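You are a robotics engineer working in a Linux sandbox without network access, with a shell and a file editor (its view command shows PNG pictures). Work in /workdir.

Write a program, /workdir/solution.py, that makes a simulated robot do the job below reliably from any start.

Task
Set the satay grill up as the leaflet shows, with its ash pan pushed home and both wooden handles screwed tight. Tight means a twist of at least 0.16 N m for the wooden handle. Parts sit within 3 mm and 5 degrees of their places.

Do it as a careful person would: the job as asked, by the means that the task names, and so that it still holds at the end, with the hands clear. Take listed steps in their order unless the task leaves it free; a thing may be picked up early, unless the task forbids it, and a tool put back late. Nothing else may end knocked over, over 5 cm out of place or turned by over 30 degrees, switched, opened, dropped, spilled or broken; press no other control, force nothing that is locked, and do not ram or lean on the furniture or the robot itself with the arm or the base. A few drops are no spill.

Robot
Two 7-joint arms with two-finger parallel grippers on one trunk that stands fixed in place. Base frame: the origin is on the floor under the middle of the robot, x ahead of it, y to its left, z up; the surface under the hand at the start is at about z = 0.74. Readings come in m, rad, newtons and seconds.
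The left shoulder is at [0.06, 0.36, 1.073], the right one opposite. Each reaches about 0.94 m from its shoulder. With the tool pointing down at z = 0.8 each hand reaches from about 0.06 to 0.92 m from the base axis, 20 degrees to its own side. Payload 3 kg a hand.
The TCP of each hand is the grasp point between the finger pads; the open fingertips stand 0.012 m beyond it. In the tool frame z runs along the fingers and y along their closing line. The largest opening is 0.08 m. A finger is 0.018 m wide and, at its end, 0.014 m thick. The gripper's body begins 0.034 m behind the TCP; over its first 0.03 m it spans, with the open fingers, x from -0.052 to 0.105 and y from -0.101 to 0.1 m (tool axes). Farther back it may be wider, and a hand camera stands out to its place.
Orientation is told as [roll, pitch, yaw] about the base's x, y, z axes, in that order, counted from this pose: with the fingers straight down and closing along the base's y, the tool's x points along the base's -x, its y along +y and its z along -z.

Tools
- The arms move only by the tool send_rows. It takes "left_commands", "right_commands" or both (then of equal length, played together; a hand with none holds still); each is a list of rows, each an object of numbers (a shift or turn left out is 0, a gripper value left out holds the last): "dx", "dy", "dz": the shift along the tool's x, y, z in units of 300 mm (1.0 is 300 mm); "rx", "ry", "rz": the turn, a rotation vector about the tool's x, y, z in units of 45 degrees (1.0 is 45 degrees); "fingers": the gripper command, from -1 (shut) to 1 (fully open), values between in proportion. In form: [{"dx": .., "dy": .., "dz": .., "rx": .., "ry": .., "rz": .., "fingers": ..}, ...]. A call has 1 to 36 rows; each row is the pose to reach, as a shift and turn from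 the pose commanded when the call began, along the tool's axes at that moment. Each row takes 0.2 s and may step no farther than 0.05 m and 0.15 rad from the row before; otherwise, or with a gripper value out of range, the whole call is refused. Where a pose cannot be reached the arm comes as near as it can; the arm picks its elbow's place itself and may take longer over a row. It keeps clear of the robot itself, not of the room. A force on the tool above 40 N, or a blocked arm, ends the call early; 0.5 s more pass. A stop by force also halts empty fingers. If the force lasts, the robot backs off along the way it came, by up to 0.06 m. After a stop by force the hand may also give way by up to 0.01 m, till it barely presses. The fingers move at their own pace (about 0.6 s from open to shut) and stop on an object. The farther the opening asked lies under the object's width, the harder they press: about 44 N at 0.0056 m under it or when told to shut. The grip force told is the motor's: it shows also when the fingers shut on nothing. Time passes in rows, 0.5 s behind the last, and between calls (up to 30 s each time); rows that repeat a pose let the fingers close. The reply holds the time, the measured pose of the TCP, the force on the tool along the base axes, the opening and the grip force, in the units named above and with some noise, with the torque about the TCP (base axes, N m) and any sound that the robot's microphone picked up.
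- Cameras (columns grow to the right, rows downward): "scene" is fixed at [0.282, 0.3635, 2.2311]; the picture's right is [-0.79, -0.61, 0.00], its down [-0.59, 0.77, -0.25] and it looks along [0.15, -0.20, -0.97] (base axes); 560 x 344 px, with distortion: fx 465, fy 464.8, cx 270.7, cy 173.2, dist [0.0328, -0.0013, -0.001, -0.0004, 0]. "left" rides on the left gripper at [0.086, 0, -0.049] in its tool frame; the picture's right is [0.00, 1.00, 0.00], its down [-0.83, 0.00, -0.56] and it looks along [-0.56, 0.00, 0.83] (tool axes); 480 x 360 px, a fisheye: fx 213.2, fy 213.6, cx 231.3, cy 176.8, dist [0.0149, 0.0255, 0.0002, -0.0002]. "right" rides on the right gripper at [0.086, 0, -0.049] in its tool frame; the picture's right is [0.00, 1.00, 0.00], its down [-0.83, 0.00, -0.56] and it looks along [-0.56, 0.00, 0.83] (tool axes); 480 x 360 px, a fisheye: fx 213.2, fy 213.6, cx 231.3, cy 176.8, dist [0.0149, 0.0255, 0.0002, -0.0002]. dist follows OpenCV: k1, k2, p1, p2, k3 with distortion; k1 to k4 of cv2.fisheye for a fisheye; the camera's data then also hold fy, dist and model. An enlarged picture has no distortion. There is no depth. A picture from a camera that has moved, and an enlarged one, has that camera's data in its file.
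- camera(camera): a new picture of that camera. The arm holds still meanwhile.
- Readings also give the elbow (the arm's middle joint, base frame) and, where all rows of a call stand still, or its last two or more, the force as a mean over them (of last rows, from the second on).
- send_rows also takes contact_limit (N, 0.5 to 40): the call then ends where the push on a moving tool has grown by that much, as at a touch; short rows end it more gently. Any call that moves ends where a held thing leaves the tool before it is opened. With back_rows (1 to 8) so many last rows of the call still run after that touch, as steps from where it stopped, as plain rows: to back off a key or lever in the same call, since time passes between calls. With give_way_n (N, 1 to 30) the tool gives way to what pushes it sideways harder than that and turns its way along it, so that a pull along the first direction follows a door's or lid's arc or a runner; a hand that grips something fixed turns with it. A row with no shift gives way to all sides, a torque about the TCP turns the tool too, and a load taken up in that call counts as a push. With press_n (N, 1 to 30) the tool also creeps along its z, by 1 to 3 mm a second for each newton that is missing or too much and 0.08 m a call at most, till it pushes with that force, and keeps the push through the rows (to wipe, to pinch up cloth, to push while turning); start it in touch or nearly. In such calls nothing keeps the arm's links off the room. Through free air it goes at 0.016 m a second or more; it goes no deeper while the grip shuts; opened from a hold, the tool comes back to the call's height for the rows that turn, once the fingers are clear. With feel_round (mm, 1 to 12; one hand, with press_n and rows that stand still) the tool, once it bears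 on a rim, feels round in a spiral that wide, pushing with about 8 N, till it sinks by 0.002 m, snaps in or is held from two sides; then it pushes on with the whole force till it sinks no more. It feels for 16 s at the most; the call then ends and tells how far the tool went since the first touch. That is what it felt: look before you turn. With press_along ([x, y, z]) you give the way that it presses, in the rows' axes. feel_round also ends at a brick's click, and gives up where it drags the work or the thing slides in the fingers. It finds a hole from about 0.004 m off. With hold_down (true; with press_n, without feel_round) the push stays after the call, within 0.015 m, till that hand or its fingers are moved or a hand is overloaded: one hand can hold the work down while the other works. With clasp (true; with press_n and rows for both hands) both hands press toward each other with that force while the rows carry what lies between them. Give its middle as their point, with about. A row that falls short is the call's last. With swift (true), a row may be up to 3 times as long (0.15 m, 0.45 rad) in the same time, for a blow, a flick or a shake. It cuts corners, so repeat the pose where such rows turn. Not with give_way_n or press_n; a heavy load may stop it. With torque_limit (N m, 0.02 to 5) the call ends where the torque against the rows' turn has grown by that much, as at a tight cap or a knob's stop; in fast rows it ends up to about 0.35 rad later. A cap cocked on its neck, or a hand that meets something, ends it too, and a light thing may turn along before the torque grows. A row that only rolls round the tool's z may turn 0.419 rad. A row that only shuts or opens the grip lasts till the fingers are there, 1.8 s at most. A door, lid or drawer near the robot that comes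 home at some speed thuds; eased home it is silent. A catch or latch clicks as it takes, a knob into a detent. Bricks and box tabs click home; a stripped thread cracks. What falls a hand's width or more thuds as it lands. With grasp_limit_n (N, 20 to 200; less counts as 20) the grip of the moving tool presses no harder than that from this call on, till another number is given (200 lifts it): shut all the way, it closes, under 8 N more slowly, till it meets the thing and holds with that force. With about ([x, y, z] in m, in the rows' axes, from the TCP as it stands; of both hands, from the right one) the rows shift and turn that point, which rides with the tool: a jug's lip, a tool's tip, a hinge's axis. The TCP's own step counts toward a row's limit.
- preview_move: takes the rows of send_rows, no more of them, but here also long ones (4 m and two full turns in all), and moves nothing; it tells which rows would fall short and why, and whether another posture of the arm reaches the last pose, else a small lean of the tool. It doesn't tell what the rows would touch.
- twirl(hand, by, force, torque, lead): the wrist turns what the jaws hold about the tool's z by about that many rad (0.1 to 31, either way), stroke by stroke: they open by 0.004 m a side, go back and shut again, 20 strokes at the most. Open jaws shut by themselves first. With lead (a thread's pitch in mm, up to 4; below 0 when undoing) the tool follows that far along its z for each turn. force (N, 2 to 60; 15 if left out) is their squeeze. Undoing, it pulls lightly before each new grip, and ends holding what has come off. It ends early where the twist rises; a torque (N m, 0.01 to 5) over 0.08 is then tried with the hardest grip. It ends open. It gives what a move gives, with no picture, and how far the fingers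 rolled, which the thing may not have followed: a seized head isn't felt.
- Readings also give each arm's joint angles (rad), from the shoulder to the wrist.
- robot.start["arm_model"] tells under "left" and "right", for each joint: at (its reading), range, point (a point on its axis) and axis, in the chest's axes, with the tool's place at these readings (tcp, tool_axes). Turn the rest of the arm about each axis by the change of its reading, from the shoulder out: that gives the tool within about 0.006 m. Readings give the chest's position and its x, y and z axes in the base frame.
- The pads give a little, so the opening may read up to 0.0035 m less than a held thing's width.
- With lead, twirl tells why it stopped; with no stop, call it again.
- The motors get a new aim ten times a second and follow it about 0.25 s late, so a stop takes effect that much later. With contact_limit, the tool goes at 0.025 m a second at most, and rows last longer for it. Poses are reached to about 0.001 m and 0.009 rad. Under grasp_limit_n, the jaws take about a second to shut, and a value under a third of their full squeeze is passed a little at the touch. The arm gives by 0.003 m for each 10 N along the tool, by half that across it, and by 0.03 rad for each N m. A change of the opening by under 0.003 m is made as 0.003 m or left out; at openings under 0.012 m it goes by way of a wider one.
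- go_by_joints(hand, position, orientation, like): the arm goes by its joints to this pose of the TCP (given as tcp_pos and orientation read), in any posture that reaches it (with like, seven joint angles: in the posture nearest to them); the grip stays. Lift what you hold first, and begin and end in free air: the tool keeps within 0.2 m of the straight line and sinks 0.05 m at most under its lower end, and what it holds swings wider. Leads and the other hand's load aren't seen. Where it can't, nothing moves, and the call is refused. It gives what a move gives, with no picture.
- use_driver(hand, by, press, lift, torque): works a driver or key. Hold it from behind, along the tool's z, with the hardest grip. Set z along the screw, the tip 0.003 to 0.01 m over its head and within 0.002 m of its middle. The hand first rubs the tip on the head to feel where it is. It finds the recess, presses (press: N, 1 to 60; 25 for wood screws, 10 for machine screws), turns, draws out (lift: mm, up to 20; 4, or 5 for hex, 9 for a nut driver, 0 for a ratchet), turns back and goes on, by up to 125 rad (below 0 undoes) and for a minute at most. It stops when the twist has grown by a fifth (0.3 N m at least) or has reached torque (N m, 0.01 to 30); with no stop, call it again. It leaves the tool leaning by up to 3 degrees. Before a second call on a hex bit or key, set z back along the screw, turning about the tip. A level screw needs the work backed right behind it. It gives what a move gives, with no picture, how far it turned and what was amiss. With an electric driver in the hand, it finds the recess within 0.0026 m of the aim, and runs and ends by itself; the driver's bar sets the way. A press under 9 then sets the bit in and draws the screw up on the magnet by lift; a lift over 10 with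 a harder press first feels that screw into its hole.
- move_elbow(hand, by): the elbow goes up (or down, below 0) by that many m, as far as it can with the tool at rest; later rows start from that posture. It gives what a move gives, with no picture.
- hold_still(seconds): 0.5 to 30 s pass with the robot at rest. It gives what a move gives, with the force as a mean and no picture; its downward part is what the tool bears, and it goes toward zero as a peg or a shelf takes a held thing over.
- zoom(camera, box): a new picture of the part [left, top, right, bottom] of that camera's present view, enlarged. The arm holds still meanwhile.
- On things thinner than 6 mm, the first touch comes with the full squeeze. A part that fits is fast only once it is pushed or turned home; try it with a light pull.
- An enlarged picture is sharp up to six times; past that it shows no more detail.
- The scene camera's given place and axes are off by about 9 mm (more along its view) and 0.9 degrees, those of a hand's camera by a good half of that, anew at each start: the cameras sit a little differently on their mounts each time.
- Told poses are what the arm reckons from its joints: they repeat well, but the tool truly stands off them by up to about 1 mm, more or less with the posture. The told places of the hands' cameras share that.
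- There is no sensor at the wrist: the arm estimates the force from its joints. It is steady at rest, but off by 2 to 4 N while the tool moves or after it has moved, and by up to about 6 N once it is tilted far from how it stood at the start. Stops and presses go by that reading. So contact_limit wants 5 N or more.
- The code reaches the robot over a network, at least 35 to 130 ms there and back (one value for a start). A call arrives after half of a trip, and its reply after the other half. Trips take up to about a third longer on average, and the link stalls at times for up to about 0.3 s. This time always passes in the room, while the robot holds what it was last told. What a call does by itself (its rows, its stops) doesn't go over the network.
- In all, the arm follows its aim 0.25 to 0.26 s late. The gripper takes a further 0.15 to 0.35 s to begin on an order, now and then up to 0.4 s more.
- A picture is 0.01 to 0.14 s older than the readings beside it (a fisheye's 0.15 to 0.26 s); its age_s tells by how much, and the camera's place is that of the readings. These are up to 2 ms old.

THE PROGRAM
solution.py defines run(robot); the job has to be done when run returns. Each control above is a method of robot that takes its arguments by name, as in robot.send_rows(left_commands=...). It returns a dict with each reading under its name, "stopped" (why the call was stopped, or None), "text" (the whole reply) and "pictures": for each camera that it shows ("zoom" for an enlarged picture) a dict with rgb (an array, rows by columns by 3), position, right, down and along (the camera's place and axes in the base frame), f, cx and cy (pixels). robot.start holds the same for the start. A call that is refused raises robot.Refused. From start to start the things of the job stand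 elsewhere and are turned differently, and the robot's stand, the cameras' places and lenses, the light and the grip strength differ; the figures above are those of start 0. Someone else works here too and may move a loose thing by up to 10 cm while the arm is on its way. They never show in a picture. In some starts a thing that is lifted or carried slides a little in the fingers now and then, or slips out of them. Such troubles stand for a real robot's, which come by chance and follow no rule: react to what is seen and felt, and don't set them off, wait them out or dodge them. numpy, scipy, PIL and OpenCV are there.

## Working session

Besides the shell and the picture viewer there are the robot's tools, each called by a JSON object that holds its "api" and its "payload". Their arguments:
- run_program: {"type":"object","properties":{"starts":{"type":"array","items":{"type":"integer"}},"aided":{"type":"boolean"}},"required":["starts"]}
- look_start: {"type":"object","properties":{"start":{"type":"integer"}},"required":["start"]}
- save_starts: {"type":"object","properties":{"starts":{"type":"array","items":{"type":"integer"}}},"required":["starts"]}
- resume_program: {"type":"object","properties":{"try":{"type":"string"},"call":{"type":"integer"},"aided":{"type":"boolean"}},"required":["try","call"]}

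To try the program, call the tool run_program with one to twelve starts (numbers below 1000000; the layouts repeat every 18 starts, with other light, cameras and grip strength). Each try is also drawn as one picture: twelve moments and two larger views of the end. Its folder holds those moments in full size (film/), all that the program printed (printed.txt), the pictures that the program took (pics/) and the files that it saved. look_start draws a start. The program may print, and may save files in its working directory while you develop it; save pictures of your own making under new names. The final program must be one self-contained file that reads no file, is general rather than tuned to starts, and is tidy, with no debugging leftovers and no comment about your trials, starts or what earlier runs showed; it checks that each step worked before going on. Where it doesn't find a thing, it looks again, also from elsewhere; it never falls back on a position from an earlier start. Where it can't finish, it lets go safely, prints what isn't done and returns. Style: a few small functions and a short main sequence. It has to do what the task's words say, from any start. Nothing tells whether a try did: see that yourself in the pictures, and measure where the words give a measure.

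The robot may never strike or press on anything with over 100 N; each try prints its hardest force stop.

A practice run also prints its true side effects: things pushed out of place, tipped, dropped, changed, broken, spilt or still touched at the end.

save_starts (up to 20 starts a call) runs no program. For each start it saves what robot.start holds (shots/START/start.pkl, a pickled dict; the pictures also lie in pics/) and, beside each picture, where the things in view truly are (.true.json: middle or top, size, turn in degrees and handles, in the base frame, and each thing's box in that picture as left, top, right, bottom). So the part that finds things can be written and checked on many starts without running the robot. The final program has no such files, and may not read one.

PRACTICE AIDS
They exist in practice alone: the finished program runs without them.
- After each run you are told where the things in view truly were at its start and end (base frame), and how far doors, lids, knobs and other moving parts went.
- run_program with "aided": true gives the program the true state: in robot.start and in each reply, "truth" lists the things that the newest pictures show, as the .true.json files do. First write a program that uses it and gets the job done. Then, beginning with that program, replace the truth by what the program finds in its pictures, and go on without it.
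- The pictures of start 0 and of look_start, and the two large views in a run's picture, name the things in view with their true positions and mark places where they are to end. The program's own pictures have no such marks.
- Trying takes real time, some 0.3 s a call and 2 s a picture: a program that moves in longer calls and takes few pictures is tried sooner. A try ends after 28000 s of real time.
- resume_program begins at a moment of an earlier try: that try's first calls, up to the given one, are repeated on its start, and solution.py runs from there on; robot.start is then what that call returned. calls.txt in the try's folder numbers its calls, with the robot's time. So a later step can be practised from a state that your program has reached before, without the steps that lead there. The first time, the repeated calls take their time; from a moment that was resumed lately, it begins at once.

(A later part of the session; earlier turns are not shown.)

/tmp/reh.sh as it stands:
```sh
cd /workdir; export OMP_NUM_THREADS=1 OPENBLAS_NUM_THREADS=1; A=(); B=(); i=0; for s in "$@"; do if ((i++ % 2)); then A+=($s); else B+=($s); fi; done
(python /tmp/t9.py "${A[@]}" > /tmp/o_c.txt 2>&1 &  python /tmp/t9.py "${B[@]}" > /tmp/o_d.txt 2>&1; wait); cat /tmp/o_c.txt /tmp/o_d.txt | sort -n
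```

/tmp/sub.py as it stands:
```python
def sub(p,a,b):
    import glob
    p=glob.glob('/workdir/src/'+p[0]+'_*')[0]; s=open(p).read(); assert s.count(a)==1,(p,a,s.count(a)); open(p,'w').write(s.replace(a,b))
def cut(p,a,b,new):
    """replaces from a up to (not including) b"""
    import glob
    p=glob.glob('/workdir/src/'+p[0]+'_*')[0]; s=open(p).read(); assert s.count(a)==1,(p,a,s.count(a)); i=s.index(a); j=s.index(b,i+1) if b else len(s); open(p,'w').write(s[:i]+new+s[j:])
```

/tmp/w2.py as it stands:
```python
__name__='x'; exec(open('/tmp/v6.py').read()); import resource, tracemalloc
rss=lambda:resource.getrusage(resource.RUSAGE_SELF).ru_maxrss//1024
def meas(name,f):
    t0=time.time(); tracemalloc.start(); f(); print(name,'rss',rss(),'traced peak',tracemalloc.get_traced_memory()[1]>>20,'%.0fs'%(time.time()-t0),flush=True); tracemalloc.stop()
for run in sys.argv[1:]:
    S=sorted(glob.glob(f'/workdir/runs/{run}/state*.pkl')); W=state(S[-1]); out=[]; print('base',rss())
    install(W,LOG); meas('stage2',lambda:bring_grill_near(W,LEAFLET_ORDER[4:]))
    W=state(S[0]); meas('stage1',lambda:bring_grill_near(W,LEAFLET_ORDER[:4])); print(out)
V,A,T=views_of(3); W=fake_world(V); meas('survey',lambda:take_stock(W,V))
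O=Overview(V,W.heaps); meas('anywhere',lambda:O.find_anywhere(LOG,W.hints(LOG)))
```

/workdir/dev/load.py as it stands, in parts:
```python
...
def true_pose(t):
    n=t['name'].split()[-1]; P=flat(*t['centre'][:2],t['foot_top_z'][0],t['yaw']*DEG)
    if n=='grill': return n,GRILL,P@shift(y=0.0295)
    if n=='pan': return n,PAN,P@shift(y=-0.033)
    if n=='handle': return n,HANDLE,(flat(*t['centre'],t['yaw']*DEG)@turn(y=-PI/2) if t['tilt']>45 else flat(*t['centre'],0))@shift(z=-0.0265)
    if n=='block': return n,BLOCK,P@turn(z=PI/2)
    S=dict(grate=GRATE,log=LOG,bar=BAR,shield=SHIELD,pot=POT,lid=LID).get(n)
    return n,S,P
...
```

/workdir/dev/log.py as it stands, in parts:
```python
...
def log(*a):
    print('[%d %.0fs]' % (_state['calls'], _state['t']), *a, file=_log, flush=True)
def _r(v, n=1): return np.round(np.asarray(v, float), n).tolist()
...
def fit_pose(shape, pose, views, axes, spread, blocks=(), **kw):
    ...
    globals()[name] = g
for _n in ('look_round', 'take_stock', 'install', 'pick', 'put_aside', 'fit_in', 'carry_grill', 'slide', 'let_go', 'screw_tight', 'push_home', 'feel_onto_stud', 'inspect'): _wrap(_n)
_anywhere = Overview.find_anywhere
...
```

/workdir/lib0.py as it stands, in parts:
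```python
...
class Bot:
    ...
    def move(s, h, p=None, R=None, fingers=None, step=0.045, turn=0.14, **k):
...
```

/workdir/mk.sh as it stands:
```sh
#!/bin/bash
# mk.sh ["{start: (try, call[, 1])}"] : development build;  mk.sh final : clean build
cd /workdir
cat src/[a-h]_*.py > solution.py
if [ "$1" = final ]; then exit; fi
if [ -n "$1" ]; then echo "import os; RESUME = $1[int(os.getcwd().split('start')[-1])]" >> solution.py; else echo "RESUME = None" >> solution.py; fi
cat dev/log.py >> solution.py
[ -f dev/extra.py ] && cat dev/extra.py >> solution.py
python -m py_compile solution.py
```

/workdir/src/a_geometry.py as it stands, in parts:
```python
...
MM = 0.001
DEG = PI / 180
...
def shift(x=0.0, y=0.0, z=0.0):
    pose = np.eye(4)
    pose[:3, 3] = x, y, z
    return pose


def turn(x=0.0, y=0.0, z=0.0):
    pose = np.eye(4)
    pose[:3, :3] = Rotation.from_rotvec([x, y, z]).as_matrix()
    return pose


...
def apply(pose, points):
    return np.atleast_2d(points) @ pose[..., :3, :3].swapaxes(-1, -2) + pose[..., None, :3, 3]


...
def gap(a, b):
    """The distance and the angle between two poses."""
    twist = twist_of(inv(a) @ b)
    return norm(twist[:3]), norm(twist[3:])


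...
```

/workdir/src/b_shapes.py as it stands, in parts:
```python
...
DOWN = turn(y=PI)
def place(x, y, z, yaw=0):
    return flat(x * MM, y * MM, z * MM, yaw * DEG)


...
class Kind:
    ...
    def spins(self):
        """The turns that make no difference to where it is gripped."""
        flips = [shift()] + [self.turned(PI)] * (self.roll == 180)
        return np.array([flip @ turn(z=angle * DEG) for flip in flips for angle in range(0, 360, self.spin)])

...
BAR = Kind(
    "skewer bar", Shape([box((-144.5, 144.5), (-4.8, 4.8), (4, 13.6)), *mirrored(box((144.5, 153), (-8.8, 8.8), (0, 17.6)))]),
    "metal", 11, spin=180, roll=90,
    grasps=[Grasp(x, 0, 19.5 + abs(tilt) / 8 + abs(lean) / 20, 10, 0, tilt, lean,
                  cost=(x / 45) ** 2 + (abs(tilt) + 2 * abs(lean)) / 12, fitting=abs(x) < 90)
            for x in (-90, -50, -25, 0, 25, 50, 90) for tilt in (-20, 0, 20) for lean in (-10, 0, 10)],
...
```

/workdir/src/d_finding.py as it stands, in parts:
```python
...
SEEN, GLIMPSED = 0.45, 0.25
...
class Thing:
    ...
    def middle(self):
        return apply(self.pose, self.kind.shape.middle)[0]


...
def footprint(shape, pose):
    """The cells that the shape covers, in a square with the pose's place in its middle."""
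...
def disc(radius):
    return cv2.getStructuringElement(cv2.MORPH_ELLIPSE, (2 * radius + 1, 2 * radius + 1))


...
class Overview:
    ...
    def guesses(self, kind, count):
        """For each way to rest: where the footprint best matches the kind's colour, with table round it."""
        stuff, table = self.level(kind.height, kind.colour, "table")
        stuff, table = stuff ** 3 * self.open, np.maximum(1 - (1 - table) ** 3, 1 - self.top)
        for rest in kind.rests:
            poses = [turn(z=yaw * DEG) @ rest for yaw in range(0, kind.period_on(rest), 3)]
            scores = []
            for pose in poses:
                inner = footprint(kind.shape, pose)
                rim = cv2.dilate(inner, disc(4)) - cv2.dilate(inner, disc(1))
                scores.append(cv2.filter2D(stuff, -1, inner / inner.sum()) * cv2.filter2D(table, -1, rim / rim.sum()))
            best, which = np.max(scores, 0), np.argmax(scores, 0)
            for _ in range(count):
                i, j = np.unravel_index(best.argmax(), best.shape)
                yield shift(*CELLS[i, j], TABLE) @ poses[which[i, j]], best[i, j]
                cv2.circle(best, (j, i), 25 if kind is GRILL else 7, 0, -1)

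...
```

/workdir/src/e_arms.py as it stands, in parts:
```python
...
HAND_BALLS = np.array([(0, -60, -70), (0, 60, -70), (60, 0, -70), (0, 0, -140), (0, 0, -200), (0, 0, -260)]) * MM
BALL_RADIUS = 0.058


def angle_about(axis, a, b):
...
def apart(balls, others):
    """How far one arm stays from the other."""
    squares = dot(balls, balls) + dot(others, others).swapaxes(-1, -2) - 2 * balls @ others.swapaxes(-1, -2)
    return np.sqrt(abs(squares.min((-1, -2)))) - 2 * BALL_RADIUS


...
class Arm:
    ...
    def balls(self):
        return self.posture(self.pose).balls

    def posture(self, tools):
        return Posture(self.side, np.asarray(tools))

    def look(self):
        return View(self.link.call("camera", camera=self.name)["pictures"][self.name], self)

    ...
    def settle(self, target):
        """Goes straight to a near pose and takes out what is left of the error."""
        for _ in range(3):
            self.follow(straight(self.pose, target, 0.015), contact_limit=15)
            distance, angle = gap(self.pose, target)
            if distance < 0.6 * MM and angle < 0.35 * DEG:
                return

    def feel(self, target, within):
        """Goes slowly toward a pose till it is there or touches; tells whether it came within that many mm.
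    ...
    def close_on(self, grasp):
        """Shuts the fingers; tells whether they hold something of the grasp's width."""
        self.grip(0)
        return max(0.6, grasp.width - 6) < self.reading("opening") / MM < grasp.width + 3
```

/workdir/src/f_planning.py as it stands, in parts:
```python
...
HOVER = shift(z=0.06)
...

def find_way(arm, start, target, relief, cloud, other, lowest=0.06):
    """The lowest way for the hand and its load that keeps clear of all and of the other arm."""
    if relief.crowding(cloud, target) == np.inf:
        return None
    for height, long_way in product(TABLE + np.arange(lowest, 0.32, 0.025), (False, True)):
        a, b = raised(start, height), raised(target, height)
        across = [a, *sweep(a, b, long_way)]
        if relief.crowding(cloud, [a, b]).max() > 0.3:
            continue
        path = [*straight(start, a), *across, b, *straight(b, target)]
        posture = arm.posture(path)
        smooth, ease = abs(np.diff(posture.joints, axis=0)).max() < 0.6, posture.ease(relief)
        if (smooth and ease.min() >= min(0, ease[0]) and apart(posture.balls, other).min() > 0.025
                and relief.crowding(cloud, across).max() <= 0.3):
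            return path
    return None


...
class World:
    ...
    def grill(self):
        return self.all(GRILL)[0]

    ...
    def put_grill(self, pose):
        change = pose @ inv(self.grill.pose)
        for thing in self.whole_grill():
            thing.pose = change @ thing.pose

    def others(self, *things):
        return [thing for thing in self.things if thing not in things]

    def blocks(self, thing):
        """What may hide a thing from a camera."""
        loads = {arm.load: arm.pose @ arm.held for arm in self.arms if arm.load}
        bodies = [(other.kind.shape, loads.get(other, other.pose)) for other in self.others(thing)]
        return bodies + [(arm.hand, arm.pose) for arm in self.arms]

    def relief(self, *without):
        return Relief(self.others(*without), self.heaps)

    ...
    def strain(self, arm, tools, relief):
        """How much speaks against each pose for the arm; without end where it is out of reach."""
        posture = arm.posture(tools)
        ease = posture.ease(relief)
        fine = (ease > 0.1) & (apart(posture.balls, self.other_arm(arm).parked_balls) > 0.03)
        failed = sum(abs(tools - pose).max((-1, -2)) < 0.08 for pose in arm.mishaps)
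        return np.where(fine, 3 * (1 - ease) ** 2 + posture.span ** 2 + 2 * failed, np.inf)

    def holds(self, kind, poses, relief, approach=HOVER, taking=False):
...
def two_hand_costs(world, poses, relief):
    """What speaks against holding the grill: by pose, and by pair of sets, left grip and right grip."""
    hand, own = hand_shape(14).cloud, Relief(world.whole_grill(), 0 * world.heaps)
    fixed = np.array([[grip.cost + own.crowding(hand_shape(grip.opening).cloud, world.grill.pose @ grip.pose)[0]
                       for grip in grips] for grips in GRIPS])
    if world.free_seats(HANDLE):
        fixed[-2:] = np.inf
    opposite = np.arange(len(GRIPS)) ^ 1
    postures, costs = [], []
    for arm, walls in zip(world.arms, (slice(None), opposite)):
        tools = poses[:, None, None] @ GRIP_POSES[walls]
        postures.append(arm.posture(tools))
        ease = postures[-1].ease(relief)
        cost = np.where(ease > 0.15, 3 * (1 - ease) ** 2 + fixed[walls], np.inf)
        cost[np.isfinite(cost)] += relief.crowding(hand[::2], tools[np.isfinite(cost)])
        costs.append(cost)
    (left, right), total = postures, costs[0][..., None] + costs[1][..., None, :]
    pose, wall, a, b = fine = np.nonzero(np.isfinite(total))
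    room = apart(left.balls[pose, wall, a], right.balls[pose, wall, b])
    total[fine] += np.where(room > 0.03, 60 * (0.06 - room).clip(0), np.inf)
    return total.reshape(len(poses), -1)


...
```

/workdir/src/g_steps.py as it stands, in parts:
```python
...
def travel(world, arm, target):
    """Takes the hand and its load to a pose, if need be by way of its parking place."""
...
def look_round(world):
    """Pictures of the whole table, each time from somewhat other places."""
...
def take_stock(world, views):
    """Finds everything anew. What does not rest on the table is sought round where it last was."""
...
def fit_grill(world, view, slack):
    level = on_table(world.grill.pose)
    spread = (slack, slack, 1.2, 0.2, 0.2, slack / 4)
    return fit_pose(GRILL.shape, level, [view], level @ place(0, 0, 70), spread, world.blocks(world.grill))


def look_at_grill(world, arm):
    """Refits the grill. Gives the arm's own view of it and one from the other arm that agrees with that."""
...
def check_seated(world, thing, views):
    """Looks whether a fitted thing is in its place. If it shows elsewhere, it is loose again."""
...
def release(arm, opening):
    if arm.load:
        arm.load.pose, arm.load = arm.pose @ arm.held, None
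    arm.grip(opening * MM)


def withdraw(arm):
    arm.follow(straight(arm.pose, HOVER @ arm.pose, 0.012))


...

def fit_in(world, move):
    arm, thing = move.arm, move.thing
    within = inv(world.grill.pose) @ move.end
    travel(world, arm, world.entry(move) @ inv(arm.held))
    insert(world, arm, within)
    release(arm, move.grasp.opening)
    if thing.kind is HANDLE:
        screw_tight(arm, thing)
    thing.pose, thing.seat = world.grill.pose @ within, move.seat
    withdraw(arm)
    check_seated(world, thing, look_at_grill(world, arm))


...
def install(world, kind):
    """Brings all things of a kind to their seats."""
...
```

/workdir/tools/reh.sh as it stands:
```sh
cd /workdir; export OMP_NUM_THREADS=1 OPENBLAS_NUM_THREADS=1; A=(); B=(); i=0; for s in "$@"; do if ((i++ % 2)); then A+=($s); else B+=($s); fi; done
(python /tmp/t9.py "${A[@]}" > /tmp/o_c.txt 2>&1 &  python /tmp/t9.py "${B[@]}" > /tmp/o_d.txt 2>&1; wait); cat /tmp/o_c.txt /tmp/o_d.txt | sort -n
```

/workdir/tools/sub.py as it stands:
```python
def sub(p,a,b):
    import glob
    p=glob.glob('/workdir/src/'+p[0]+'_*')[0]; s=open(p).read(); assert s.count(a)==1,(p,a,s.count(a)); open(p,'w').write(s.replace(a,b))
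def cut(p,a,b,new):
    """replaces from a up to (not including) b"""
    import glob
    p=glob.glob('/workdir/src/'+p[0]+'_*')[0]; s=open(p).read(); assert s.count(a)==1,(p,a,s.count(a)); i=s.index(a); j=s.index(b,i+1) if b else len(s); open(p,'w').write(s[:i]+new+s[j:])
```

```bash
cd /workdir && cat > /tmp/e4.py <<'EOF'
exec(open('/workdir/tools/sub.py').read())
cut('d', "            scores = []\n            for pose in poses:", "            for _ in range(count):", '''            best, which = 0 * stuff, np.zeros(stuff.shape, int)
            for index, pose in enumerate(poses):
                inner = footprint(kind.shape, pose)
                rim = cv2.dilate(inner, disc(4)) - cv2.dilate(inner, disc(1))
                score = cv2.filter2D(stuff, -1, inner / inner.sum()) * cv2.filter2D(table, -1, rim / rim.sum())
                which[score > best], best = index, np.maximum(best, score)
''')
sub('f', '''        failed = sum(abs(tools - pose).max((-1, -2)) < 0.08 for pose in arm.mishaps)
        return np.where(fine, 3 * (1 - ease) ** 2 + posture.span ** 2 + 2 * failed, np.inf)
''', '''        return np.where(fine, 3 * (1 - ease) ** 2 + posture.span ** 2 + misgivings(arm, tools), np.inf)
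''')
sub('f', '''def find_way(''', '''def misgivings(arm, tools):
    """What speaks against poses near those at which a step went wrong."""
    return 2 * sum(abs(tools - pose).max((-1, -2)) < 0.08 for pose in arm.mishaps)


def find_way(''')
sub('f', "3 * (1 - ease) ** 2 + fixed[walls], np.inf)", "3 * (1 - ease) ** 2 + fixed[walls] + misgivings(arm, tools), np.inf)")
sub('f', '''    room = apart(left.balls[pose, wall, a], right.balls[pose, wall, b])
''', '''    ones, others = left.balls[pose, wall, a], right.balls[pose, wall, b]
    room = np.minimum(apart(ones, others), apart(ones[:, BULKY], others[:, BULKY]) - 0.03)
''')
sub('e', "BALL_RADIUS = 0.058\n", "BALL_RADIUS = 0.058\nBULKY = [4, 5, 6, 11, 12]   # the balls round the wrist\n")
sub('g', '''def fit_in(world, move):''', '''def look_along(world, arm, bar):
    """How far a bar lies off along its length, as seen from straight above one of its ends."""
    cameras = bar.pose @ BAR.spins[:, None] @ [place(-180, 0, 150) @ DOWN @ turn(y=tilt * DEG) for tilt in (-20, 0, 20)]
    tools = cameras.reshape(-1, 4, 4) @ shift(*-arm.mount[:3, 3])
    costs = world.strain(arm, tools, world.relief()) + [gap(arm.pose, tool)[1] / 4 for tool in tools]
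    travel(world, arm, tools[costs.argmin()])
    view = arm.look()
    world.put_grill(fit_grill(world, view, 1.5)[0])
    pose, share = fit_pose(BAR.shape, bar.pose, [view], bar.pose, (3, 0.6, 0.3, 0, 0, 0.1), world.blocks(bar))
    return (inv(bar.pose) @ pose)[0, 3] * (share > SEEN)


def centre_bar(world, move, holding):
    """A bar has play along its length. The hand takes hold of it again and slides it to the middle."""
    arm, bar = move.arm, move.thing
    for _ in range(3):
        if abs(off := look_along(world, arm, bar)) < 1.3 * MM:
            return
        travel(world, arm, HOVER @ holding)
        if arm.feel(holding, 2) and arm.close_on(move.grasp):
            arm.settle(shift(*-off * bar.pose[:3, 0]) @ arm.pose)
        release(arm, move.grasp.opening)
        withdraw(arm)


def fit_in(world, move):''')
sub('g', '''    thing.pose, thing.seat = world.grill.pose @ within, move.seat
    withdraw(arm)
    check_seated(world, thing, look_at_grill(world, arm))
''', '''    thing.pose, thing.seat, holding = world.grill.pose @ within, move.seat, arm.pose
    withdraw(arm)
    check_seated(world, thing, look_at_grill(world, arm))
    if thing.kind is BAR and thing.seat is not None:
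        centre_bar(world, move, holding)
''')
EOF
python /tmp/e4.py; sed -i "s/'feel_onto_stud', 'inspect')/'feel_onto_stud', 'inspect', 'look_along')/" dev/log.py; OMP_NUM_THREADS=1 python /tmp/w2.py;  bash /tmp/reh.sh 0 2 3 4 5 7 8 10 11 16 17
```

```text
survey rss 258 traced peak 97 114s
anywhere rss 298 traced peak 57 33s
Still running in the background as job /tmp/bash_jobs.1000/f111ed28917e (pid 1829).
```

```bash
cat /tmp/bash_jobs.1000/f111ed28917e/stdout; cd /workdir; cat > dev/extra.py <<'EOF'

_let_go = let_go
def let_go(world):
    _let_go(world); _state['n'] = _state.get('n', 0) + 1
    if _state['n'] >= 2: raise RuntimeError('enough')
_insert = insert
def insert(world, arm, within):
    off = np.random.default_rng().choice([-2.5, 0, 2.5]); log('OFFSET', off)
    _insert(world, arm, place(off, 0, 0) @ within)
_look_along = look_along
def look_along(world, arm, bar):
    off = _look_along(world, arm, bar); G = [true_pose(t)[2] for t in _state['truth'] if t['name'] == 'satay grill']
    log('ALONG %.1f' % (off * (inv(world.grill.pose) @ bar.pose)[0, 0] / MM), 'true', [_r(apply(inv(G[0]), t['centre'])[0, :2] / MM) for t in _state['truth'] if G and t['name'] == 'skewer bar' and t['centre'][2] > 0.84])
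    return off
def set_up(world):
    take_stock(world, look_round(world))
    install(world, BAR)
EOF
./mk.sh
```

```text
survey rss 258 traced peak 97 114s
anywhere rss 298 traced peak 57 33s
0 OK (.71 .10 -90) haR6>.50,-.35 haR0 haR2>.63,-.04 haL0 paL1 grL0 loL4 loL4 C(.64 .15 -100)-197 baR31 baL29 shL7 poR1 liR1 110s
2 OK (.82 .16 -96) x3 x3 x3 baR31>.65,-.40 C(.76 .14 -90)-138 haR7>.67,.00 haL0 haR2>.67,.00 haR0 paL1 grL0 loL4 loL4 baR19 baR22>.50,.10 baL31 shL6 poR1 liR1 110s
3 OK (.73 .02 -89) C(.71 .04 -80)-138 haR8>.65,-.12 haR0 haR2>.65,-.12 haL0 paR1 grL0 loL4 loL4 baR31 baR22 shL7 poR1 liR1 75s
4 OK (.78 .13 -87) C(.74 .15 -90)-90 haL6>.50,.50 haL0 haR7>.65,.02 haR0 paR1 grL0 loL4 loL4 baL31 baL19 shL7 poR1 liR1 77s
5 OK (.82 .04 -97) paL1>.55,.05 C(.74 .10 -90)-138 haR7>.65,-.04 haL0 haR6>.55,-.35 haR0 paL0 grL0 loL4 loL1 baR22 baR22>.50,.05 baL31 shL6 poR1 liR1 71s
7 OK (.72 .12 89) C(.59 .14 0)90 C(.73 .12 -90)-90 haR7>.64,-.01 haL0 haR6>.50,-.30 haR0 paR1 grL0 loL4 loL1 baL22 baL19 shL7 poR1 liR1 60s
8 OK (.70 .17 87) C(.59 -.10 -0)90 C(.74 .17 -100)-90 haR7>.63,.05 haL0 haR7>.63,.05 haL0 paR1 grL0 loL4 loL4 baL31 baR31>.45,.10 baL31 shL7 poL1 liR1 77s
10 OK (.82 .04 84) paR1>.70,-.50 loL4>.60,.55 C(.74 .05 90)138 C(.68 .05 180)70 C(.71 .04 -100)-90 haR6>.60,-.50 haR0 haR4>.60,-.47 haR6>.60,-.09 haL0 paR1 grL0 loL4 loL4 baR31 baR22 shL6 poR0 liR1 55s
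11 OK (.76 .11 86) C(.65 .08 -180)70 C(.73 .11 -90)-90 haR6>.55,-.30 haR0 haR12>.56,-.28 haR6>.55,-.10 haL0 paL1 grL1 loL4 loL1 baR22 baL13 shL7 poR0 liR1 52s
16 OK (.67 .05 -90) C(.62 .04 -90)-90 haR8>.53,-.10 haR0 haR2>.47,-.16 haL6>.45,.45 haL0 paL0 grL0 loL4 loL0>.45,.15 loL4 baR22 baR23 shL7 poR1 liR1 67s
17 OK (.62 .20 -90) C(.54 .17 -90)-90 haR8>.46,.03 haL0 haL8>.46,.03 haL0 paR1 grL0 loL4 loL1 baR31 baR13 shL7 poR1 liR1 70s
```

{"api": "run_program", "payload": {"starts": [217,234,237,238,240,241,243,246,247,248,249,251], "aided": true}}

```text
start 217: the program ran to its end; ended at 334 s after 156 calls; force stops 0; side effects: none; picture: runs/031_start217/film.png
truly, at the start (base frame, m): satay grill middle [0.673, 0.056, 0.798], turned -91.0 degrees; ash pan middle [0.49, 0.062, 0.752], turned -91.0 degrees; fire grate middle [0.687, 0.353, 0.757], turned 2.0 degrees; charcoal log middle [0.44, 0.264, 0.757], turned -54.0 degrees; skewer bar middle [0.603, -0.211, 0.749], turned 174.0 degrees; charcoal log middle [0.526, 0.232, 0.757], turned -95.0 degrees; skewer bar middle [0.634, -0.295, 0.749], turned 10.0 degrees; wind shield middle [0.563, 0.494, 0.788], turned -35.0 degrees; basting pot middle [0.598, -0.409, 0.764], turned -162.0 degrees; basting pot lid middle [0.48, -0.393, 0.755], turned 54.0 degrees; wooden handle middle [0.52, -0.132, 0.756], turned -51.0 degrees; wooden handle middle [0.757, -0.426, 0.756], turned -169.0 degrees
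truly, at the end (base frame, m): satay grill middle [0.673, 0.056, 0.798], turned -91.0 degrees; ash pan middle [0.49, 0.062, 0.752], turned -91.0 degrees; fire grate middle [0.687, 0.353, 0.757], turned 2.0 degrees; charcoal log middle [0.44, 0.264, 0.757], turned -54.0 degrees; skewer bar middle [0.733, 0.055, 0.85], turned 89.0 degrees; charcoal log middle [0.526, 0.232, 0.757], turned -95.0 degrees; skewer bar middle [0.673, 0.056, 0.85], turned 89.0 degrees; wind shield middle [0.563, 0.494, 0.788], turned -35.0 degrees; basting pot middle [0.598, -0.409, 0.764], turned -162.0 degrees; basting pot lid middle [0.48, -0.393, 0.755], turned 54.0 degrees; wooden handle middle [0.52, -0.132, 0.756], turned -51.0 degrees; wooden handle middle [0.757, -0.426, 0.756], turned -169.0 degrees; grill leaflet middle [0.941, 0.044, 0.873], turned -91.0 degrees; slotted block middle [0.563, 0.494, 0.753], turned -125.0 degrees; marinade basin middle [0.92, 0.52, 0.781], turned -90.0 degrees
no way was found to fit the skewer bar

start 234: the program ran to its end; ended at 276 s after 102 calls; force stops 0; side effects: none; picture: runs/031_start234/film.png
truly, at the start (base frame, m): satay grill middle [0.686, 0.1, 0.798], turned -90.0 degrees; ash pan middle [0.508, 0.098, 0.752], turned -84.0 degrees; fire grate middle [0.668, 0.404, 0.757], turned 1.0 degrees; charcoal log middle [0.489, 0.344, 0.757], turned -89.0 degrees; skewer bar middle [0.828, 0.065, 0.749], turned 89.0 degrees; charcoal log middle [0.559, 0.283, 0.757], turned -106.0 degrees; skewer bar middle [0.676, -0.196, 0.749], turned -173.0 degrees; wind shield middle [0.618, 0.548, 0.788], turned -23.0 degrees; basting pot middle [0.504, -0.063, 0.764], turned -172.0 degrees; basting pot lid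 middle [0.482, -0.29, 0.755], turned 123.0 degrees; wooden handle middle [0.649, -0.412, 0.756], turned -153.0 degrees; wooden handle middle [0.665, -0.328, 0.756], turned -154.0 degrees
truly, at the end (base frame, m): satay grill middle [0.686, 0.1, 0.798], turned -90.0 degrees; ash pan middle [0.508, 0.098, 0.752], turned -84.0 degrees; fire grate middle [0.668, 0.404, 0.757], turned 1.0 degrees; charcoal log middle [0.489, 0.344, 0.757], turned -89.0 degrees; skewer bar middle [0.828, 0.065, 0.749], turned 89.0 degrees; charcoal log middle [0.559, 0.283, 0.757], turned -106.0 degrees; skewer bar middle [0.685, 0.099, 0.85], turned -90.0 degrees; wind shield middle [0.618, 0.548, 0.788], turned -23.0 degrees; basting pot middle [0.504, -0.063, 0.764], turned -172.0 degrees; basting pot lid middle [0.482, -0.29, 0.755], turned 123.0 degrees; wooden handle middle [0.649, -0.412, 0.756], turned -153.0 degrees; wooden handle middle [0.665, -0.328, 0.756], turned -154.0 degrees; slotted block middle [0.618, 0.548, 0.753], turned -113.0 degrees
no way was found to fit the skewer bar
no way was found to fit the skewer bar
line 1971, in let_go
    if _state['n'] >= 2: raise RuntimeError('enough')
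                         ^^^^^^^^^^^^^^^^^^^^^^^^^^^^
RuntimeError: enough

start 237: the program ran to its end; ended at 184 s after 86 calls; force stops 0; side effects: none; picture: runs/031_start237/film.png
truly, at the start (base frame, m): satay grill middle [0.702, 0.014, 0.798], turned -89.0 degrees; ash pan middle [0.463, 0.04, 0.752], turned -95.0 degrees; fire grate middle [0.591, 0.361, 0.757], turned -4.0 degrees; charcoal log middle [0.412, 0.304, 0.757], turned -98.0 degrees; skewer bar middle [0.662, -0.44, 0.749], turned 57.0 degrees; charcoal log middle [0.529, 0.226, 0.757], turned -98.0 degrees; skewer bar middle [0.57, -0.234, 0.749], turned 1.0 degrees; wind shield middle [0.685, 0.502, 0.788], turned -33.0 degrees; basting pot middle [0.452, -0.138, 0.764], turned -132.0 degrees; basting pot lid middle [0.501, -0.459, 0.755], turned 103.0 degrees; wooden handle middle [0.77, -0.265, 0.756], turned 110.0 degrees; wooden handle middle [0.442, -0.376, 0.756], turned -3.0 degrees; grill leaflet middle [0.931, 0.14, 0.873], turned -96.0 degrees
truly, at the end (base frame, m): satay grill middle [0.702, 0.014, 0.798], turned -89.0 degrees; ash pan middle [0.463, 0.04, 0.752], turned -95.0 degrees; fire grate middle [0.591, 0.361, 0.757], turned -4.0 degrees; charcoal log middle [0.412, 0.304, 0.757], turned -98.0 degrees; skewer bar middle [0.762, 0.016, 0.85], turned 91.0 degrees; charcoal log middle [0.529, 0.226, 0.757], turned -98.0 degrees; skewer bar middle [0.701, 0.013, 0.85], turned -89.0 degrees; wind shield middle [0.685, 0.502, 0.788], turned -33.0 degrees; basting pot middle [0.452, -0.138, 0.764], turned -132.0 degrees; basting pot lid middle [0.501, -0.459, 0.755], turned 103.0 degrees; wooden handle middle [0.77, -0.265, 0.756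], turned 110.0 degrees; wooden handle middle [0.442, -0.376, 0.756], turned -3.0 degrees; grill leaflet middle [0.931, 0.14, 0.873], turned -96.0 degrees; slotted block middle [0.685, 0.502, 0.753], turned -123.0 degrees; satay tray middle [0.92, -0.4, 0.751], turned -93.0 degrees

start 238: the program ran to its end; ended at 212 s after 100 calls; force stops 0; side effects: none; picture: runs/031_start238/film.png
truly, at the start (base frame, m): satay grill middle [0.747, 0.127, 0.798], turned -88.0 degrees; ash pan middle [0.511, 0.152, 0.752], turned -90.0 degrees; fire grate middle [0.691, 0.462, 0.757], turned 5.0 degrees; charcoal log middle [0.499, 0.391, 0.757], turned -74.0 degrees; skewer bar middle [0.657, -0.122, 0.749], turned -2.0 degrees; charcoal log middle [0.594, 0.318, 0.757], turned -79.0 degrees; skewer bar middle [0.653, -0.203, 0.749], turned -9.0 degrees; wind shield middle [0.682, 0.604, 0.788], turned -17.0 degrees; basting pot middle [0.534, -0.039, 0.764], turned -150.0 degrees; basting pot lid middle [0.613, -0.285, 0.755], turned -111.0 degrees; wooden handle middle [0.505, -0.355, 0.756], turned -22.0 degrees; wooden handle middle [0.739, -0.294, 0.756], turned 176.0 degrees
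truly, at the end (base frame, m): satay grill middle [0.747, 0.127, 0.798], turned -88.0 degrees; ash pan middle [0.511, 0.152, 0.752], turned -90.0 degrees; fire grate middle [0.691, 0.462, 0.757], turned 5.0 degrees; charcoal log middle [0.499, 0.391, 0.757], turned -74.0 degrees; skewer bar middle [0.746, 0.127, 0.85], turned -88.0 degrees; charcoal log middle [0.594, 0.318, 0.757], turned -79.0 degrees; skewer bar middle [0.805, 0.131, 0.85], turned -87.0 degrees; wind shield middle [0.682, 0.604, 0.788], turned -17.0 degrees; basting pot middle [0.534, -0.039, 0.764], turned -150.0 degrees; basting pot lid middle [0.613, -0.285, 0.755], turned -111.0 degrees; wooden handle middle [0.505, -0.355, 0.756], turned -22.0 degrees; wooden handle middle [0.739, -0.294, 0.756], turned 176.0 degrees; grill leaflet middle [0.998, 0.154, 0.873], turned -90.0 degrees

start 240: the program ran to its end; ended at 209 s after 100 calls; force stops 0; side effects: none; picture: runs/031_start240/film.png
truly, at the start (base frame, m): satay grill middle [0.682, 0.049, 0.798], turned -95.0 degrees; ash pan middle [0.484, 0.035, 0.752], turned -92.0 degrees; fire grate middle [0.615, 0.366, 0.757], turned 2.0 degrees; charcoal log middle [0.438, 0.235, 0.757], turned -92.0 degrees; skewer bar middle [0.585, -0.215, 0.749], turned 0.0 degrees; charcoal log middle [0.519, 0.231, 0.757], turned -66.0 degrees; skewer bar middle [0.607, -0.281, 0.749], turned -174.0 degrees; wind shield middle [0.521, 0.493, 0.788], turned 24.0 degrees; basting pot middle [0.517, -0.114, 0.764], turned -81.0 degrees; basting pot lid middle [0.45, -0.438, 0.755], turned -51.0 degrees; wooden handle middle [0.568, -0.375, 0.756], turned -77.0 degrees; wooden handle middle [0.629, -0.431, 0.756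], turned 109.0 degrees; grill leaflet middle [0.933, 0.038, 0.873], turned -90.0 degrees
truly, at the end (base frame, m): satay grill middle [0.682, 0.052, 0.798], turned -96.0 degrees; ash pan middle [0.484, 0.035, 0.752], turned -92.0 degrees; fire grate middle [0.615, 0.366, 0.757], turned 2.0 degrees; charcoal log middle [0.438, 0.235, 0.757], turned -92.0 degrees; skewer bar middle [0.742, 0.048, 0.85], turned -96.0 degrees; charcoal log middle [0.519, 0.231, 0.757], turned -66.0 degrees; skewer bar middle [0.682, 0.053, 0.85], turned -96.0 degrees; wind shield middle [0.521, 0.493, 0.788], turned 24.0 degrees; basting pot middle [0.517, -0.114, 0.764], turned -81.0 degrees; basting pot lid middle [0.45, -0.438, 0.755], turned -51.0 degrees; wooden handle middle [0.568, -0.375, 0.756], turned -77.0 degrees; wooden handle middle [0.629, -0.431, 0.756], turned 109.0 degrees; grill leaflet middle [0.933, 0.038, 0.873], turned -90.0 degrees

start 241: the program ran to its end; ended at 214 s after 100 calls; force stops 0; side effects: none; picture: runs/031_start241/film.png
truly, at the start (base frame, m): satay grill middle [0.745, 0.122, 0.798], turned 89.0 degrees; ash pan middle [0.544, 0.113, 0.752], turned -88.0 degrees; fire grate middle [0.675, 0.419, 0.757], turned 3.0 degrees; charcoal log middle [0.482, 0.321, 0.757], turned -87.0 degrees; skewer bar middle [0.629, -0.165, 0.749], turned -7.0 degrees; charcoal log middle [0.594, 0.281, 0.757], turned -93.0 degrees; skewer bar middle [0.641, -0.219, 0.749], turned -1.0 degrees; wind shield middle [0.603, 0.544, 0.788], turned 9.0 degrees; basting pot middle [0.521, -0.091, 0.764], turned -9.0 degrees; basting pot lid middle [0.579, -0.285, 0.755], turned 116.0 degrees; wooden handle middle [0.709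, -0.322, 0.756], turned -19.0 degrees; wooden handle middle [0.76, -0.434, 0.756], turned -55.0 degrees; slotted block middle [0.603, 0.544, 0.753], turned -81.0 degrees
truly, at the end (base frame, m): satay grill middle [0.745, 0.122, 0.798], turned 89.0 degrees; ash pan middle [0.544, 0.113, 0.752], turned -88.0 degrees; fire grate middle [0.675, 0.419, 0.757], turned 3.0 degrees; charcoal log middle [0.482, 0.321, 0.757], turned -87.0 degrees; skewer bar middle [0.686, 0.123, 0.85], turned -91.0 degrees; charcoal log middle [0.594, 0.281, 0.757], turned -93.0 degrees; skewer bar middle [0.747, 0.122, 0.85], turned -91.0 degrees; wind shield middle [0.603, 0.544, 0.788], turned 9.0 degrees; basting pot middle [0.521, -0.091, 0.764], turned -9.0 degrees; basting pot lid middle [0.579, -0.285, 0.755], turned 116.0 degrees; wooden handle middle [0.709, -0.322, 0.756], turned -19.0 degrees; wooden handle middle [0.76, -0.434, 0.756], turned -55.0 degrees; grill leaflet middle [0.953, 0.067, 0.873], turned -90.0 degrees; slotted block middle [0.603, 0.544, 0.753], turned -81.0 degrees

start 243: the program ran to its end; ended at 230 s after 116 calls; force stops 0; side effects: none; picture: runs/031_start243/film.png
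truly, at the start (base frame, m): satay grill middle [0.633, 0.063, 0.798], turned -98.0 degrees; ash pan middle [0.405, 0.027, 0.752], turned -92.0 degrees; fire grate middle [0.532, 0.369, 0.757], turned 3.0 degrees; charcoal log middle [0.398, 0.21, 0.757], turned -80.0 degrees; skewer bar middle [0.538, -0.212, 0.749], turned -1.0 degrees; charcoal log middle [0.475, 0.235, 0.757], turned -94.0 degrees; skewer bar middle [0.541, -0.418, 0.749], turned 174.0 degrees; wind shield middle [0.464, 0.48, 0.788], turned -11.0 degrees; basting pot middle [0.388, -0.132, 0.764], turned -141.0 degrees; basting pot lid middle [0.48, -0.271, 0.755], turned 108.0 degrees; wooden handle middle [0.679, -0.262, 0.756], turned -48.0 degrees; wooden handle middle [0.578, -0.33, 0.756], turned 44.0 degrees
truly, at the end (base frame, m): satay grill middle [0.632, 0.059, 0.798], turned -97.0 degrees; ash pan middle [0.405, 0.027, 0.752], turned -92.0 degrees; fire grate middle [0.532, 0.369, 0.757], turned 3.0 degrees; charcoal log middle [0.398, 0.21, 0.757], turned -80.0 degrees; skewer bar middle [0.691, 0.051, 0.85], turned 82.0 degrees; charcoal log middle [0.475, 0.235, 0.757], turned -94.0 degrees; skewer bar middle [0.631, 0.056, 0.85], turned -97.0 degrees; wind shield middle [0.464, 0.48, 0.788], turned -11.0 degrees; basting pot middle [0.388, -0.132, 0.764], turned -141.0 degrees; basting pot lid middle [0.48, -0.271, 0.755], turned 108.0 degrees; wooden handle middle [0.679, -0.262, 0.756], turned -48.0 degrees; wooden handle middle [0.578, -0.33, 0.756], turned 44.0 degrees; grill leaflet middle [0.898, 0.1, 0.873], turned -90.0 degrees; slotted block middle [0.464, 0.48, 0.753], turned -101.0 degrees

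start 246: the program ran to its end; ended at 224 s after 103 calls; force stops 0; side effects: none; picture: runs/031_start246/film.png
truly, at the start (base frame, m): satay grill middle [0.676, 0.174, 0.798], turned -90.0 degrees; ash pan middle [0.478, 0.159, 0.752], turned -83.0 degrees; fire grate middle [0.601, 0.468, 0.757], turned -1.0 degrees; charcoal log middle [0.429, 0.36, 0.757], turned 21.0 degrees; skewer bar middle [0.743, -0.095, 0.749], turned 3.0 degrees; charcoal log middle [0.526, 0.348, 0.757], turned -88.0 degrees; skewer bar middle [0.561, -0.166, 0.749], turned -1.0 degrees; wind shield middle [0.526, 0.584, 0.788], turned -20.0 degrees; basting pot middle [0.47, -0.035, 0.764], turned -68.0 degrees; basting pot lid middle [0.595, -0.26, 0.755], turned 175.0 degrees; wooden handle middle [0.674, -0.23, 0.756], turned 106.0 degrees; wooden handle middle [0.497, -0.311, 0.756], turned -33.0 degrees; slotted block middle [0.526, 0.584, 0.753], turned -110.0 degrees
truly, at the end (base frame, m): satay grill middle [0.676, 0.174, 0.798], turned -90.0 degrees; ash pan middle [0.478, 0.159, 0.752], turned -83.0 degrees; fire grate middle [0.601, 0.468, 0.757], turned -1.0 degrees; charcoal log middle [0.429, 0.36, 0.757], turned 21.0 degrees; skewer bar middle [0.735, 0.173, 0.85], turned -90.0 degrees; charcoal log middle [0.526, 0.348, 0.757], turned -88.0 degrees; skewer bar middle [0.675, 0.174, 0.85], turned -90.0 degrees; wind shield middle [0.526, 0.584, 0.788], turned -20.0 degrees; basting pot middle [0.47, -0.035, 0.764], turned -68.0 degrees; basting pot lid middle [0.595, -0.26, 0.755], turned 175.0 degrees; wooden handle middle [0.674, -0.23, 0.756], turned 106.0 degrees; wooden handle middle [0.497, -0.311, 0.756], turned -33.0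 degrees; grill leaflet middle [0.915, 0.26, 0.873], turned -83.0 degrees; slotted block middle [0.526, 0.584, 0.753], turned -110.0 degrees; marinade basin middle [0.92, 0.62, 0.781], turned -90.0 degrees

start 247: the program ran to its end; ended at 256 s after 127 calls; force stops 0; side effects: none; picture: runs/031_start247/film.png
truly, at the start (base frame, m): satay grill middle [0.71, 0.113, 0.798], turned -96.0 degrees; ash pan middle [0.523, 0.103, 0.752], turned -89.0 degrees; fire grate middle [0.636, 0.423, 0.757], turned -2.0 degrees; charcoal log middle [0.486, 0.304, 0.757], turned -64.0 degrees; skewer bar middle [0.618, -0.173, 0.749], turned 6.0 degrees; charcoal log middle [0.57, 0.29, 0.757], turned -93.0 degrees; skewer bar middle [0.686, -0.235, 0.749], turned 180.0 degrees; wind shield middle [0.639, 0.548, 0.788], turned -24.0 degrees; basting pot middle [0.511, -0.078, 0.764], turned -116.0 degrees; basting pot lid middle [0.576, -0.311, 0.755], turned -82.0 degrees; wooden handle middle [0.763, -0.366, 0.756], turned 66.0 degrees; wooden handle middle [0.484, -0.299, 0.756], turned -44.0 degrees
truly, at the end (base frame, m): satay grill middle [0.71, 0.113, 0.798], turned -96.0 degrees; ash pan middle [0.523, 0.103, 0.752], turned -89.0 degrees; fire grate middle [0.636, 0.423, 0.757], turned -2.0 degrees; charcoal log middle [0.486, 0.304, 0.757], turned -64.0 degrees; skewer bar middle [0.71, 0.116, 0.85], turned -96.0 degrees; charcoal log middle [0.57, 0.29, 0.757], turned -93.0 degrees; skewer bar middle [0.77, 0.106, 0.85], turned -96.0 degrees; wind shield middle [0.639, 0.548, 0.788], turned -24.0 degrees; basting pot middle [0.511, -0.078, 0.764], turned -116.0 degrees; basting pot lid middle [0.576, -0.311, 0.755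], turned -82.0 degrees; wooden handle middle [0.763, -0.366, 0.756], turned 66.0 degrees; wooden handle middle [0.484, -0.299, 0.756], turned -44.0 degrees; grill leaflet middle [0.964, 0.203, 0.873], turned -95.0 degrees; slotted block middle [0.639, 0.548, 0.753], turned -114.0 degrees

start 248: the program ran to its end; ended at 186 s after 91 calls; force stops 0; side effects: none; picture: runs/031_start248/film.png
truly, at the start (base frame, m): satay grill middle [0.678, 0.027, 0.798], turned -92.0 degrees; ash pan middle [0.482, -0.016, 0.752], turned -104.0 degrees; fire grate middle [0.596, 0.32, 0.757], turned 0.0 degrees; charcoal log middle [0.419, 0.185, 0.757], turned -89.0 degrees; skewer bar middle [0.579, -0.271, 0.749], turned 4.0 degrees; charcoal log middle [0.413, 0.359, 0.757], turned 82.0 degrees; skewer bar middle [0.596, -0.341, 0.749], turned 3.0 degrees; wind shield middle [0.68, 0.453, 0.788], turned -4.0 degrees; basting pot middle [0.498, -0.205, 0.764], turned 0.0 degrees; basting pot lid middle [0.536, -0.406, 0.755], turned -103.0 degrees; wooden handle middle [0.437, -0.432, 0.756], turned 147.0 degrees; wooden handle middle [0.675, -0.482, 0.756], turned -128.0 degrees
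truly, at the end (base frame, m): satay grill middle [0.678, 0.027, 0.798], turned -92.0 degrees; ash pan middle [0.482, -0.016, 0.752], turned -104.0 degrees; fire grate middle [0.596, 0.32, 0.757], turned 0.0 degrees; charcoal log middle [0.419, 0.185, 0.757], turned -89.0 degrees; skewer bar middle [0.677, 0.026, 0.85], turned -92.0 degrees; charcoal log middle [0.413, 0.359, 0.757], turned 82.0 degrees; skewer bar middle [0.737, 0.026, 0.85], turned 88.0 degrees; wind shield middle [0.68, 0.453, 0.788], turned -4.0 degrees; basting pot middle [0.498, -0.205, 0.764], turned 0.0 degrees; basting pot lid middle [0.536, -0.406, 0.755], turned -103.0 degrees; wooden handle middle [0.437, -0.432, 0.756], turned 147.0 degrees; wooden handle middle [0.675, -0.482, 0.756], turned -128.0 degrees; grill leaflet middle [0.918, 0.004, 0.873], turned -86.0 degrees; slotted block middle [0.68, 0.453, 0.753], turned -94.0 degrees

start 249: the program ran to its end; ended at 249 s after 125 calls; force stops 0; side effects: none; picture: runs/031_start249/film.png
truly, at the start (base frame, m): satay grill middle [0.714, 0.1, 0.798], turned -88.0 degrees; ash pan middle [0.521, 0.095, 0.752], turned -86.0 degrees; fire grate middle [0.598, 0.409, 0.757], turned 1.0 degrees; charcoal log middle [0.481, 0.277, 0.757], turned -85.0 degrees; skewer bar middle [0.595, -0.189, 0.749], turned 3.0 degrees; charcoal log middle [0.559, 0.281, 0.757], turned -103.0 degrees; skewer bar middle [0.739, -0.372, 0.749], turned -106.0 degrees; wind shield middle [0.714, 0.548, 0.788], turned -13.0 degrees; basting pot middle [0.465, -0.121, 0.764], turned 8.0 degrees; basting pot lid middle [0.564, -0.385, 0.755], turned -179.0 degrees; wooden handle middle [0.602, -0.288, 0.756], turned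 147.0 degrees; wooden handle middle [0.441, -0.336, 0.756], turned -136.0 degrees
truly, at the end (base frame, m): satay grill middle [0.714, 0.1, 0.798], turned -88.0 degrees; ash pan middle [0.521, 0.095, 0.752], turned -86.0 degrees; fire grate middle [0.598, 0.409, 0.757], turned 1.0 degrees; charcoal log middle [0.481, 0.277, 0.757], turned -85.0 degrees; skewer bar middle [0.714, 0.1, 0.85], turned 92.0 degrees; charcoal log middle [0.559, 0.281, 0.757], turned -103.0 degrees; skewer bar middle [0.773, 0.103, 0.85], turned -88.0 degrees; wind shield middle [0.714, 0.548, 0.788], turned -13.0 degrees; basting pot middle [0.465, -0.121, 0.764], turned 8.0 degrees; basting pot lid middle [0.564, -0.385, 0.755], turned -179.0 degrees; wooden handle middle [0.602, -0.288, 0.756], turned 147.0 degrees; wooden handle middle [0.441, -0.336, 0.756], turned -136.0 degrees; grill leaflet middle [0.94, 0.035, 0.873], turned -92.0 degrees; slotted block middle [0.714, 0.548, 0.753], turned -103.0 degrees

start 251: the program ran to its end; ended at 241 s after 115 calls; force stops 0; side effects: none; picture: runs/031_start251/film.png
truly, at the start (base frame, m): satay grill middle [0.586, 0.2, 0.798], turned -90.0 degrees; ash pan middle [0.419, 0.165, 0.752], turned -89.0 degrees; fire grate middle [0.509, 0.521, 0.757], turned 2.0 degrees; charcoal log middle [0.408, 0.369, 0.757], turned 87.0 degrees; skewer bar middle [0.558, -0.074, 0.749], turned -5.0 degrees; charcoal log middle [0.471, 0.401, 0.757], turned -88.0 degrees; skewer bar middle [0.363, -0.271, 0.749], turned 88.0 degrees; wind shield middle [0.48, 0.641, 0.788], turned -9.0 degrees; basting pot middle [0.711, -0.161, 0.764], turned 126.0 degrees; basting pot lid middle [0.575, -0.315, 0.755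], turned -94.0 degrees; wooden handle middle [0.519, -0.16, 0.756], turned -42.0 degrees; wooden handle middle [0.715, 0.172, 0.756], turned 25.0 degrees
truly, at the end (base frame, m): satay grill middle [0.586, 0.2, 0.798], turned -90.0 degrees; ash pan middle [0.419, 0.165, 0.752], turned -89.0 degrees; fire grate middle [0.509, 0.521, 0.757], turned 2.0 degrees; charcoal log middle [0.408, 0.369, 0.757], turned 87.0 degrees; skewer bar middle [0.645, 0.2, 0.85], turned -90.0 degrees; charcoal log middle [0.471, 0.401, 0.757], turned -88.0 degrees; skewer bar middle [0.585, 0.197, 0.85], turned 90.0 degrees; wind shield middle [0.48, 0.641, 0.788], turned -9.0 degrees; basting pot middle [0.711, -0.161, 0.764], turned 126.0 degrees; basting pot lid middle [0.575, -0.315, 0.755], turned -94.0 degrees; wooden handle middle [0.519, -0.16, 0.756], turned -42.0 degrees; wooden handle middle [0.715, 0.172, 0.756], turned 25.0 degrees; grill leaflet middle [0.893, 0.208, 0.873], turned -87.0 degrees; slotted block middle [0.48, 0.641, 0.753], turned -99.0 degrees
```

```bash
cd /workdir; for s in 217 234 237 238 240 241 243 246 247 248 249 251; do echo "== $s"; python - <<EOF
import re
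L=open('runs/031_start$s/log.txt').read().split('\n'); o=''
for i,l in enumerate(L):
    if 'PICK' in l: o+='\n '+' '.join(l.split()[5:8])
    if 'OFFSET' in l: o+=' off'+l.split()[-1]
    if 'ALONG ' in l and 'LOOK' not in l: o+=' | G%s B%s '%(L[i-2].split(' q ')[1][:4],L[i-1].split(' q ')[1][:4])+l.split('ALONG ')[1].replace('true','T').replace(', ',' ')
    if 'TROUBLE' in l: o+=' '+l[-50:]
print(o[1:])
EOF
done
```

```text
== 217
 right grasp [31] off0.0  in install no way was found to fit the skewer bar
 right grasp [11] off-2.5 | G0.77 B0.96 -2.2 T [[-2.0 -29.5]] | G0.76 B0.94 -0.3 T [[0.0 -29.5]]
 left grasp [13] off0.0 | G0.75 B0.92 0.7 T [[-0.0 30.5] [0.0 -29.5]]
== 234
 right grasp [22] off-2.5 | G0.82 B0.95 -2.2 T [[-1.0 -30.5]] | G0.83 B0.94 0.7 T [[1.0 -30.5]]  in install no way was found to fit the skewer bar  in install no way was found to fit the skewer bar
== 237
 right grasp [31] off0.0 | G0.80 B0.94 -1.6 T [[-1.0 -29.5]] | G0.82 B0.91 -0.3 T [[1.0 -30.5]]
 right grasp [22] off0.0 | G0.80 B0.91 -0.5 T [[-1.0 30.5] [1.0 -30.5]]
== 238
 left grasp [22] off2.5 | G0.80 B0.97 3.3 T [[3.0 -30.6]] | G0.80 B0.95 1.1 T [[-0.0 -30.5]]
 left grasp [19] off2.5 | G0.80 B0.96 3.3 T [[-0.0 -30.5] [2.1 29.5]] | G0.80 B0.93 0.0 T [[-0.0 -30.5] [-2.0 28.6]]
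== 240
 right grasp [31] off-2.5 | G0.73 B0.86 4.1 T [[-2.9 -30.8]] | G0.72 B0.90 -2.6 T [[-3.1 -28.8]] | G0.74 B0.88 -0.7 T [[-1.0 -29.6]]
 left grasp [22] off-2.5 | G0.67 B0.89 -1.0 T [[-2.3 30.6] [-1.0 -29.6]]
== 241
 left grasp [22] off-2.5 | G0.79 B0.93 -2.5 T [[-3.0 29.5]] | G0.79 B0.92 -0.7 T [[-0.0 29.5]]
 left grasp [19] off2.5 | G0.76 B0.96 2.1 T [[-0.0 29.5] [2.0 -30.5]] | G0.77 B0.95 -0.4 T [[-0.0 29.5] [0.0 -31.5]]
== 243
 right grasp [31] off0.0 | G0.78 B0.95 -1.6 T [[-0.9 -30.6]] | G0.77 B0.93 -2.9 T [[1.1 -30.4]] | G0.78 B0.90 -4.8 T [[3.2 -31.1]]
 right grasp [31] off2.5 | G0.77 B0.94 0.7 T [[0.8 30.0] [3.1 -30.1]]
== 246
 left grasp [31] off0.0 | G0.84 B0.95 0.4 T [[-0.0 -30.5]]
 right grasp [22]
 left grasp [31] off2.5 | G0.82 B0.96 1.1 T [[1.0 29.5] [-0.0 -30.5]]
== 247
 left grasp [22] off-2.5 | G0.84 B0.92 2.2 T [[-2.0 -29.7]] | G0.85 B0.92 -1.9 T [[-3.0 -29.8]] | G0.85 B0.94 3.2 T [[-1.0 -29.6]]
 right grasp [10] off0.0 | G0.75 B0.88 -3.1 T [[-3.0 -29.8] [1.8 30.0]] | G0.76 B0.92 2.6 T [[-3.0 -29.8] [3.8 30.2]] | G0.76 B0.92 -0.1 T [[-3.0 -29.8] [0.7 30.9]]
== 248
 right grasp [31] off2.5 | G0.80 B0.95 -0.0 T [[1.0 -30.5]]
 right grasp [22] off-2.5 | G0.78 B0.92 -2.4 T [[1.0 -30.5] [-3.1 29.4]] | G0.78 B0.92 -0.4 T [[1.0 -30.5] [-1.1 29.5]]
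== 249
 left grasp [31] off2.5 | G0.77 B0.93 3.3 T [[3.0 -29.6]] | G0.77 B0.93 0.6 T [[0.0 -29.5]]
 right grasp [31]
 left grasp [31] off2.5 | G0.75 B0.95 3.7 T [[0.0 -29.5] [3.1 29.4]] | G0.75 B0.96 -0.1 T [[0.0 -29.5] [-0.9 29.6]]
== 251
 right grasp [31] off-2.5 | G0.79 B0.90 -2.4 T [[-3.0 -30.5]] | G0.79 B0.94 -1.8 T [[-1.0 -30.5]] | G0.78 B0.93 -3.2 T [[1.0 -30.5]]
 left grasp [31] off2.5 | G0.79 B0.85 2.8 T [[2.0 29.5] [3.0 -30.5]] | G0.77 B0.87 0.8 T [[0.0 29.5] [3.0 -30.5]]
```

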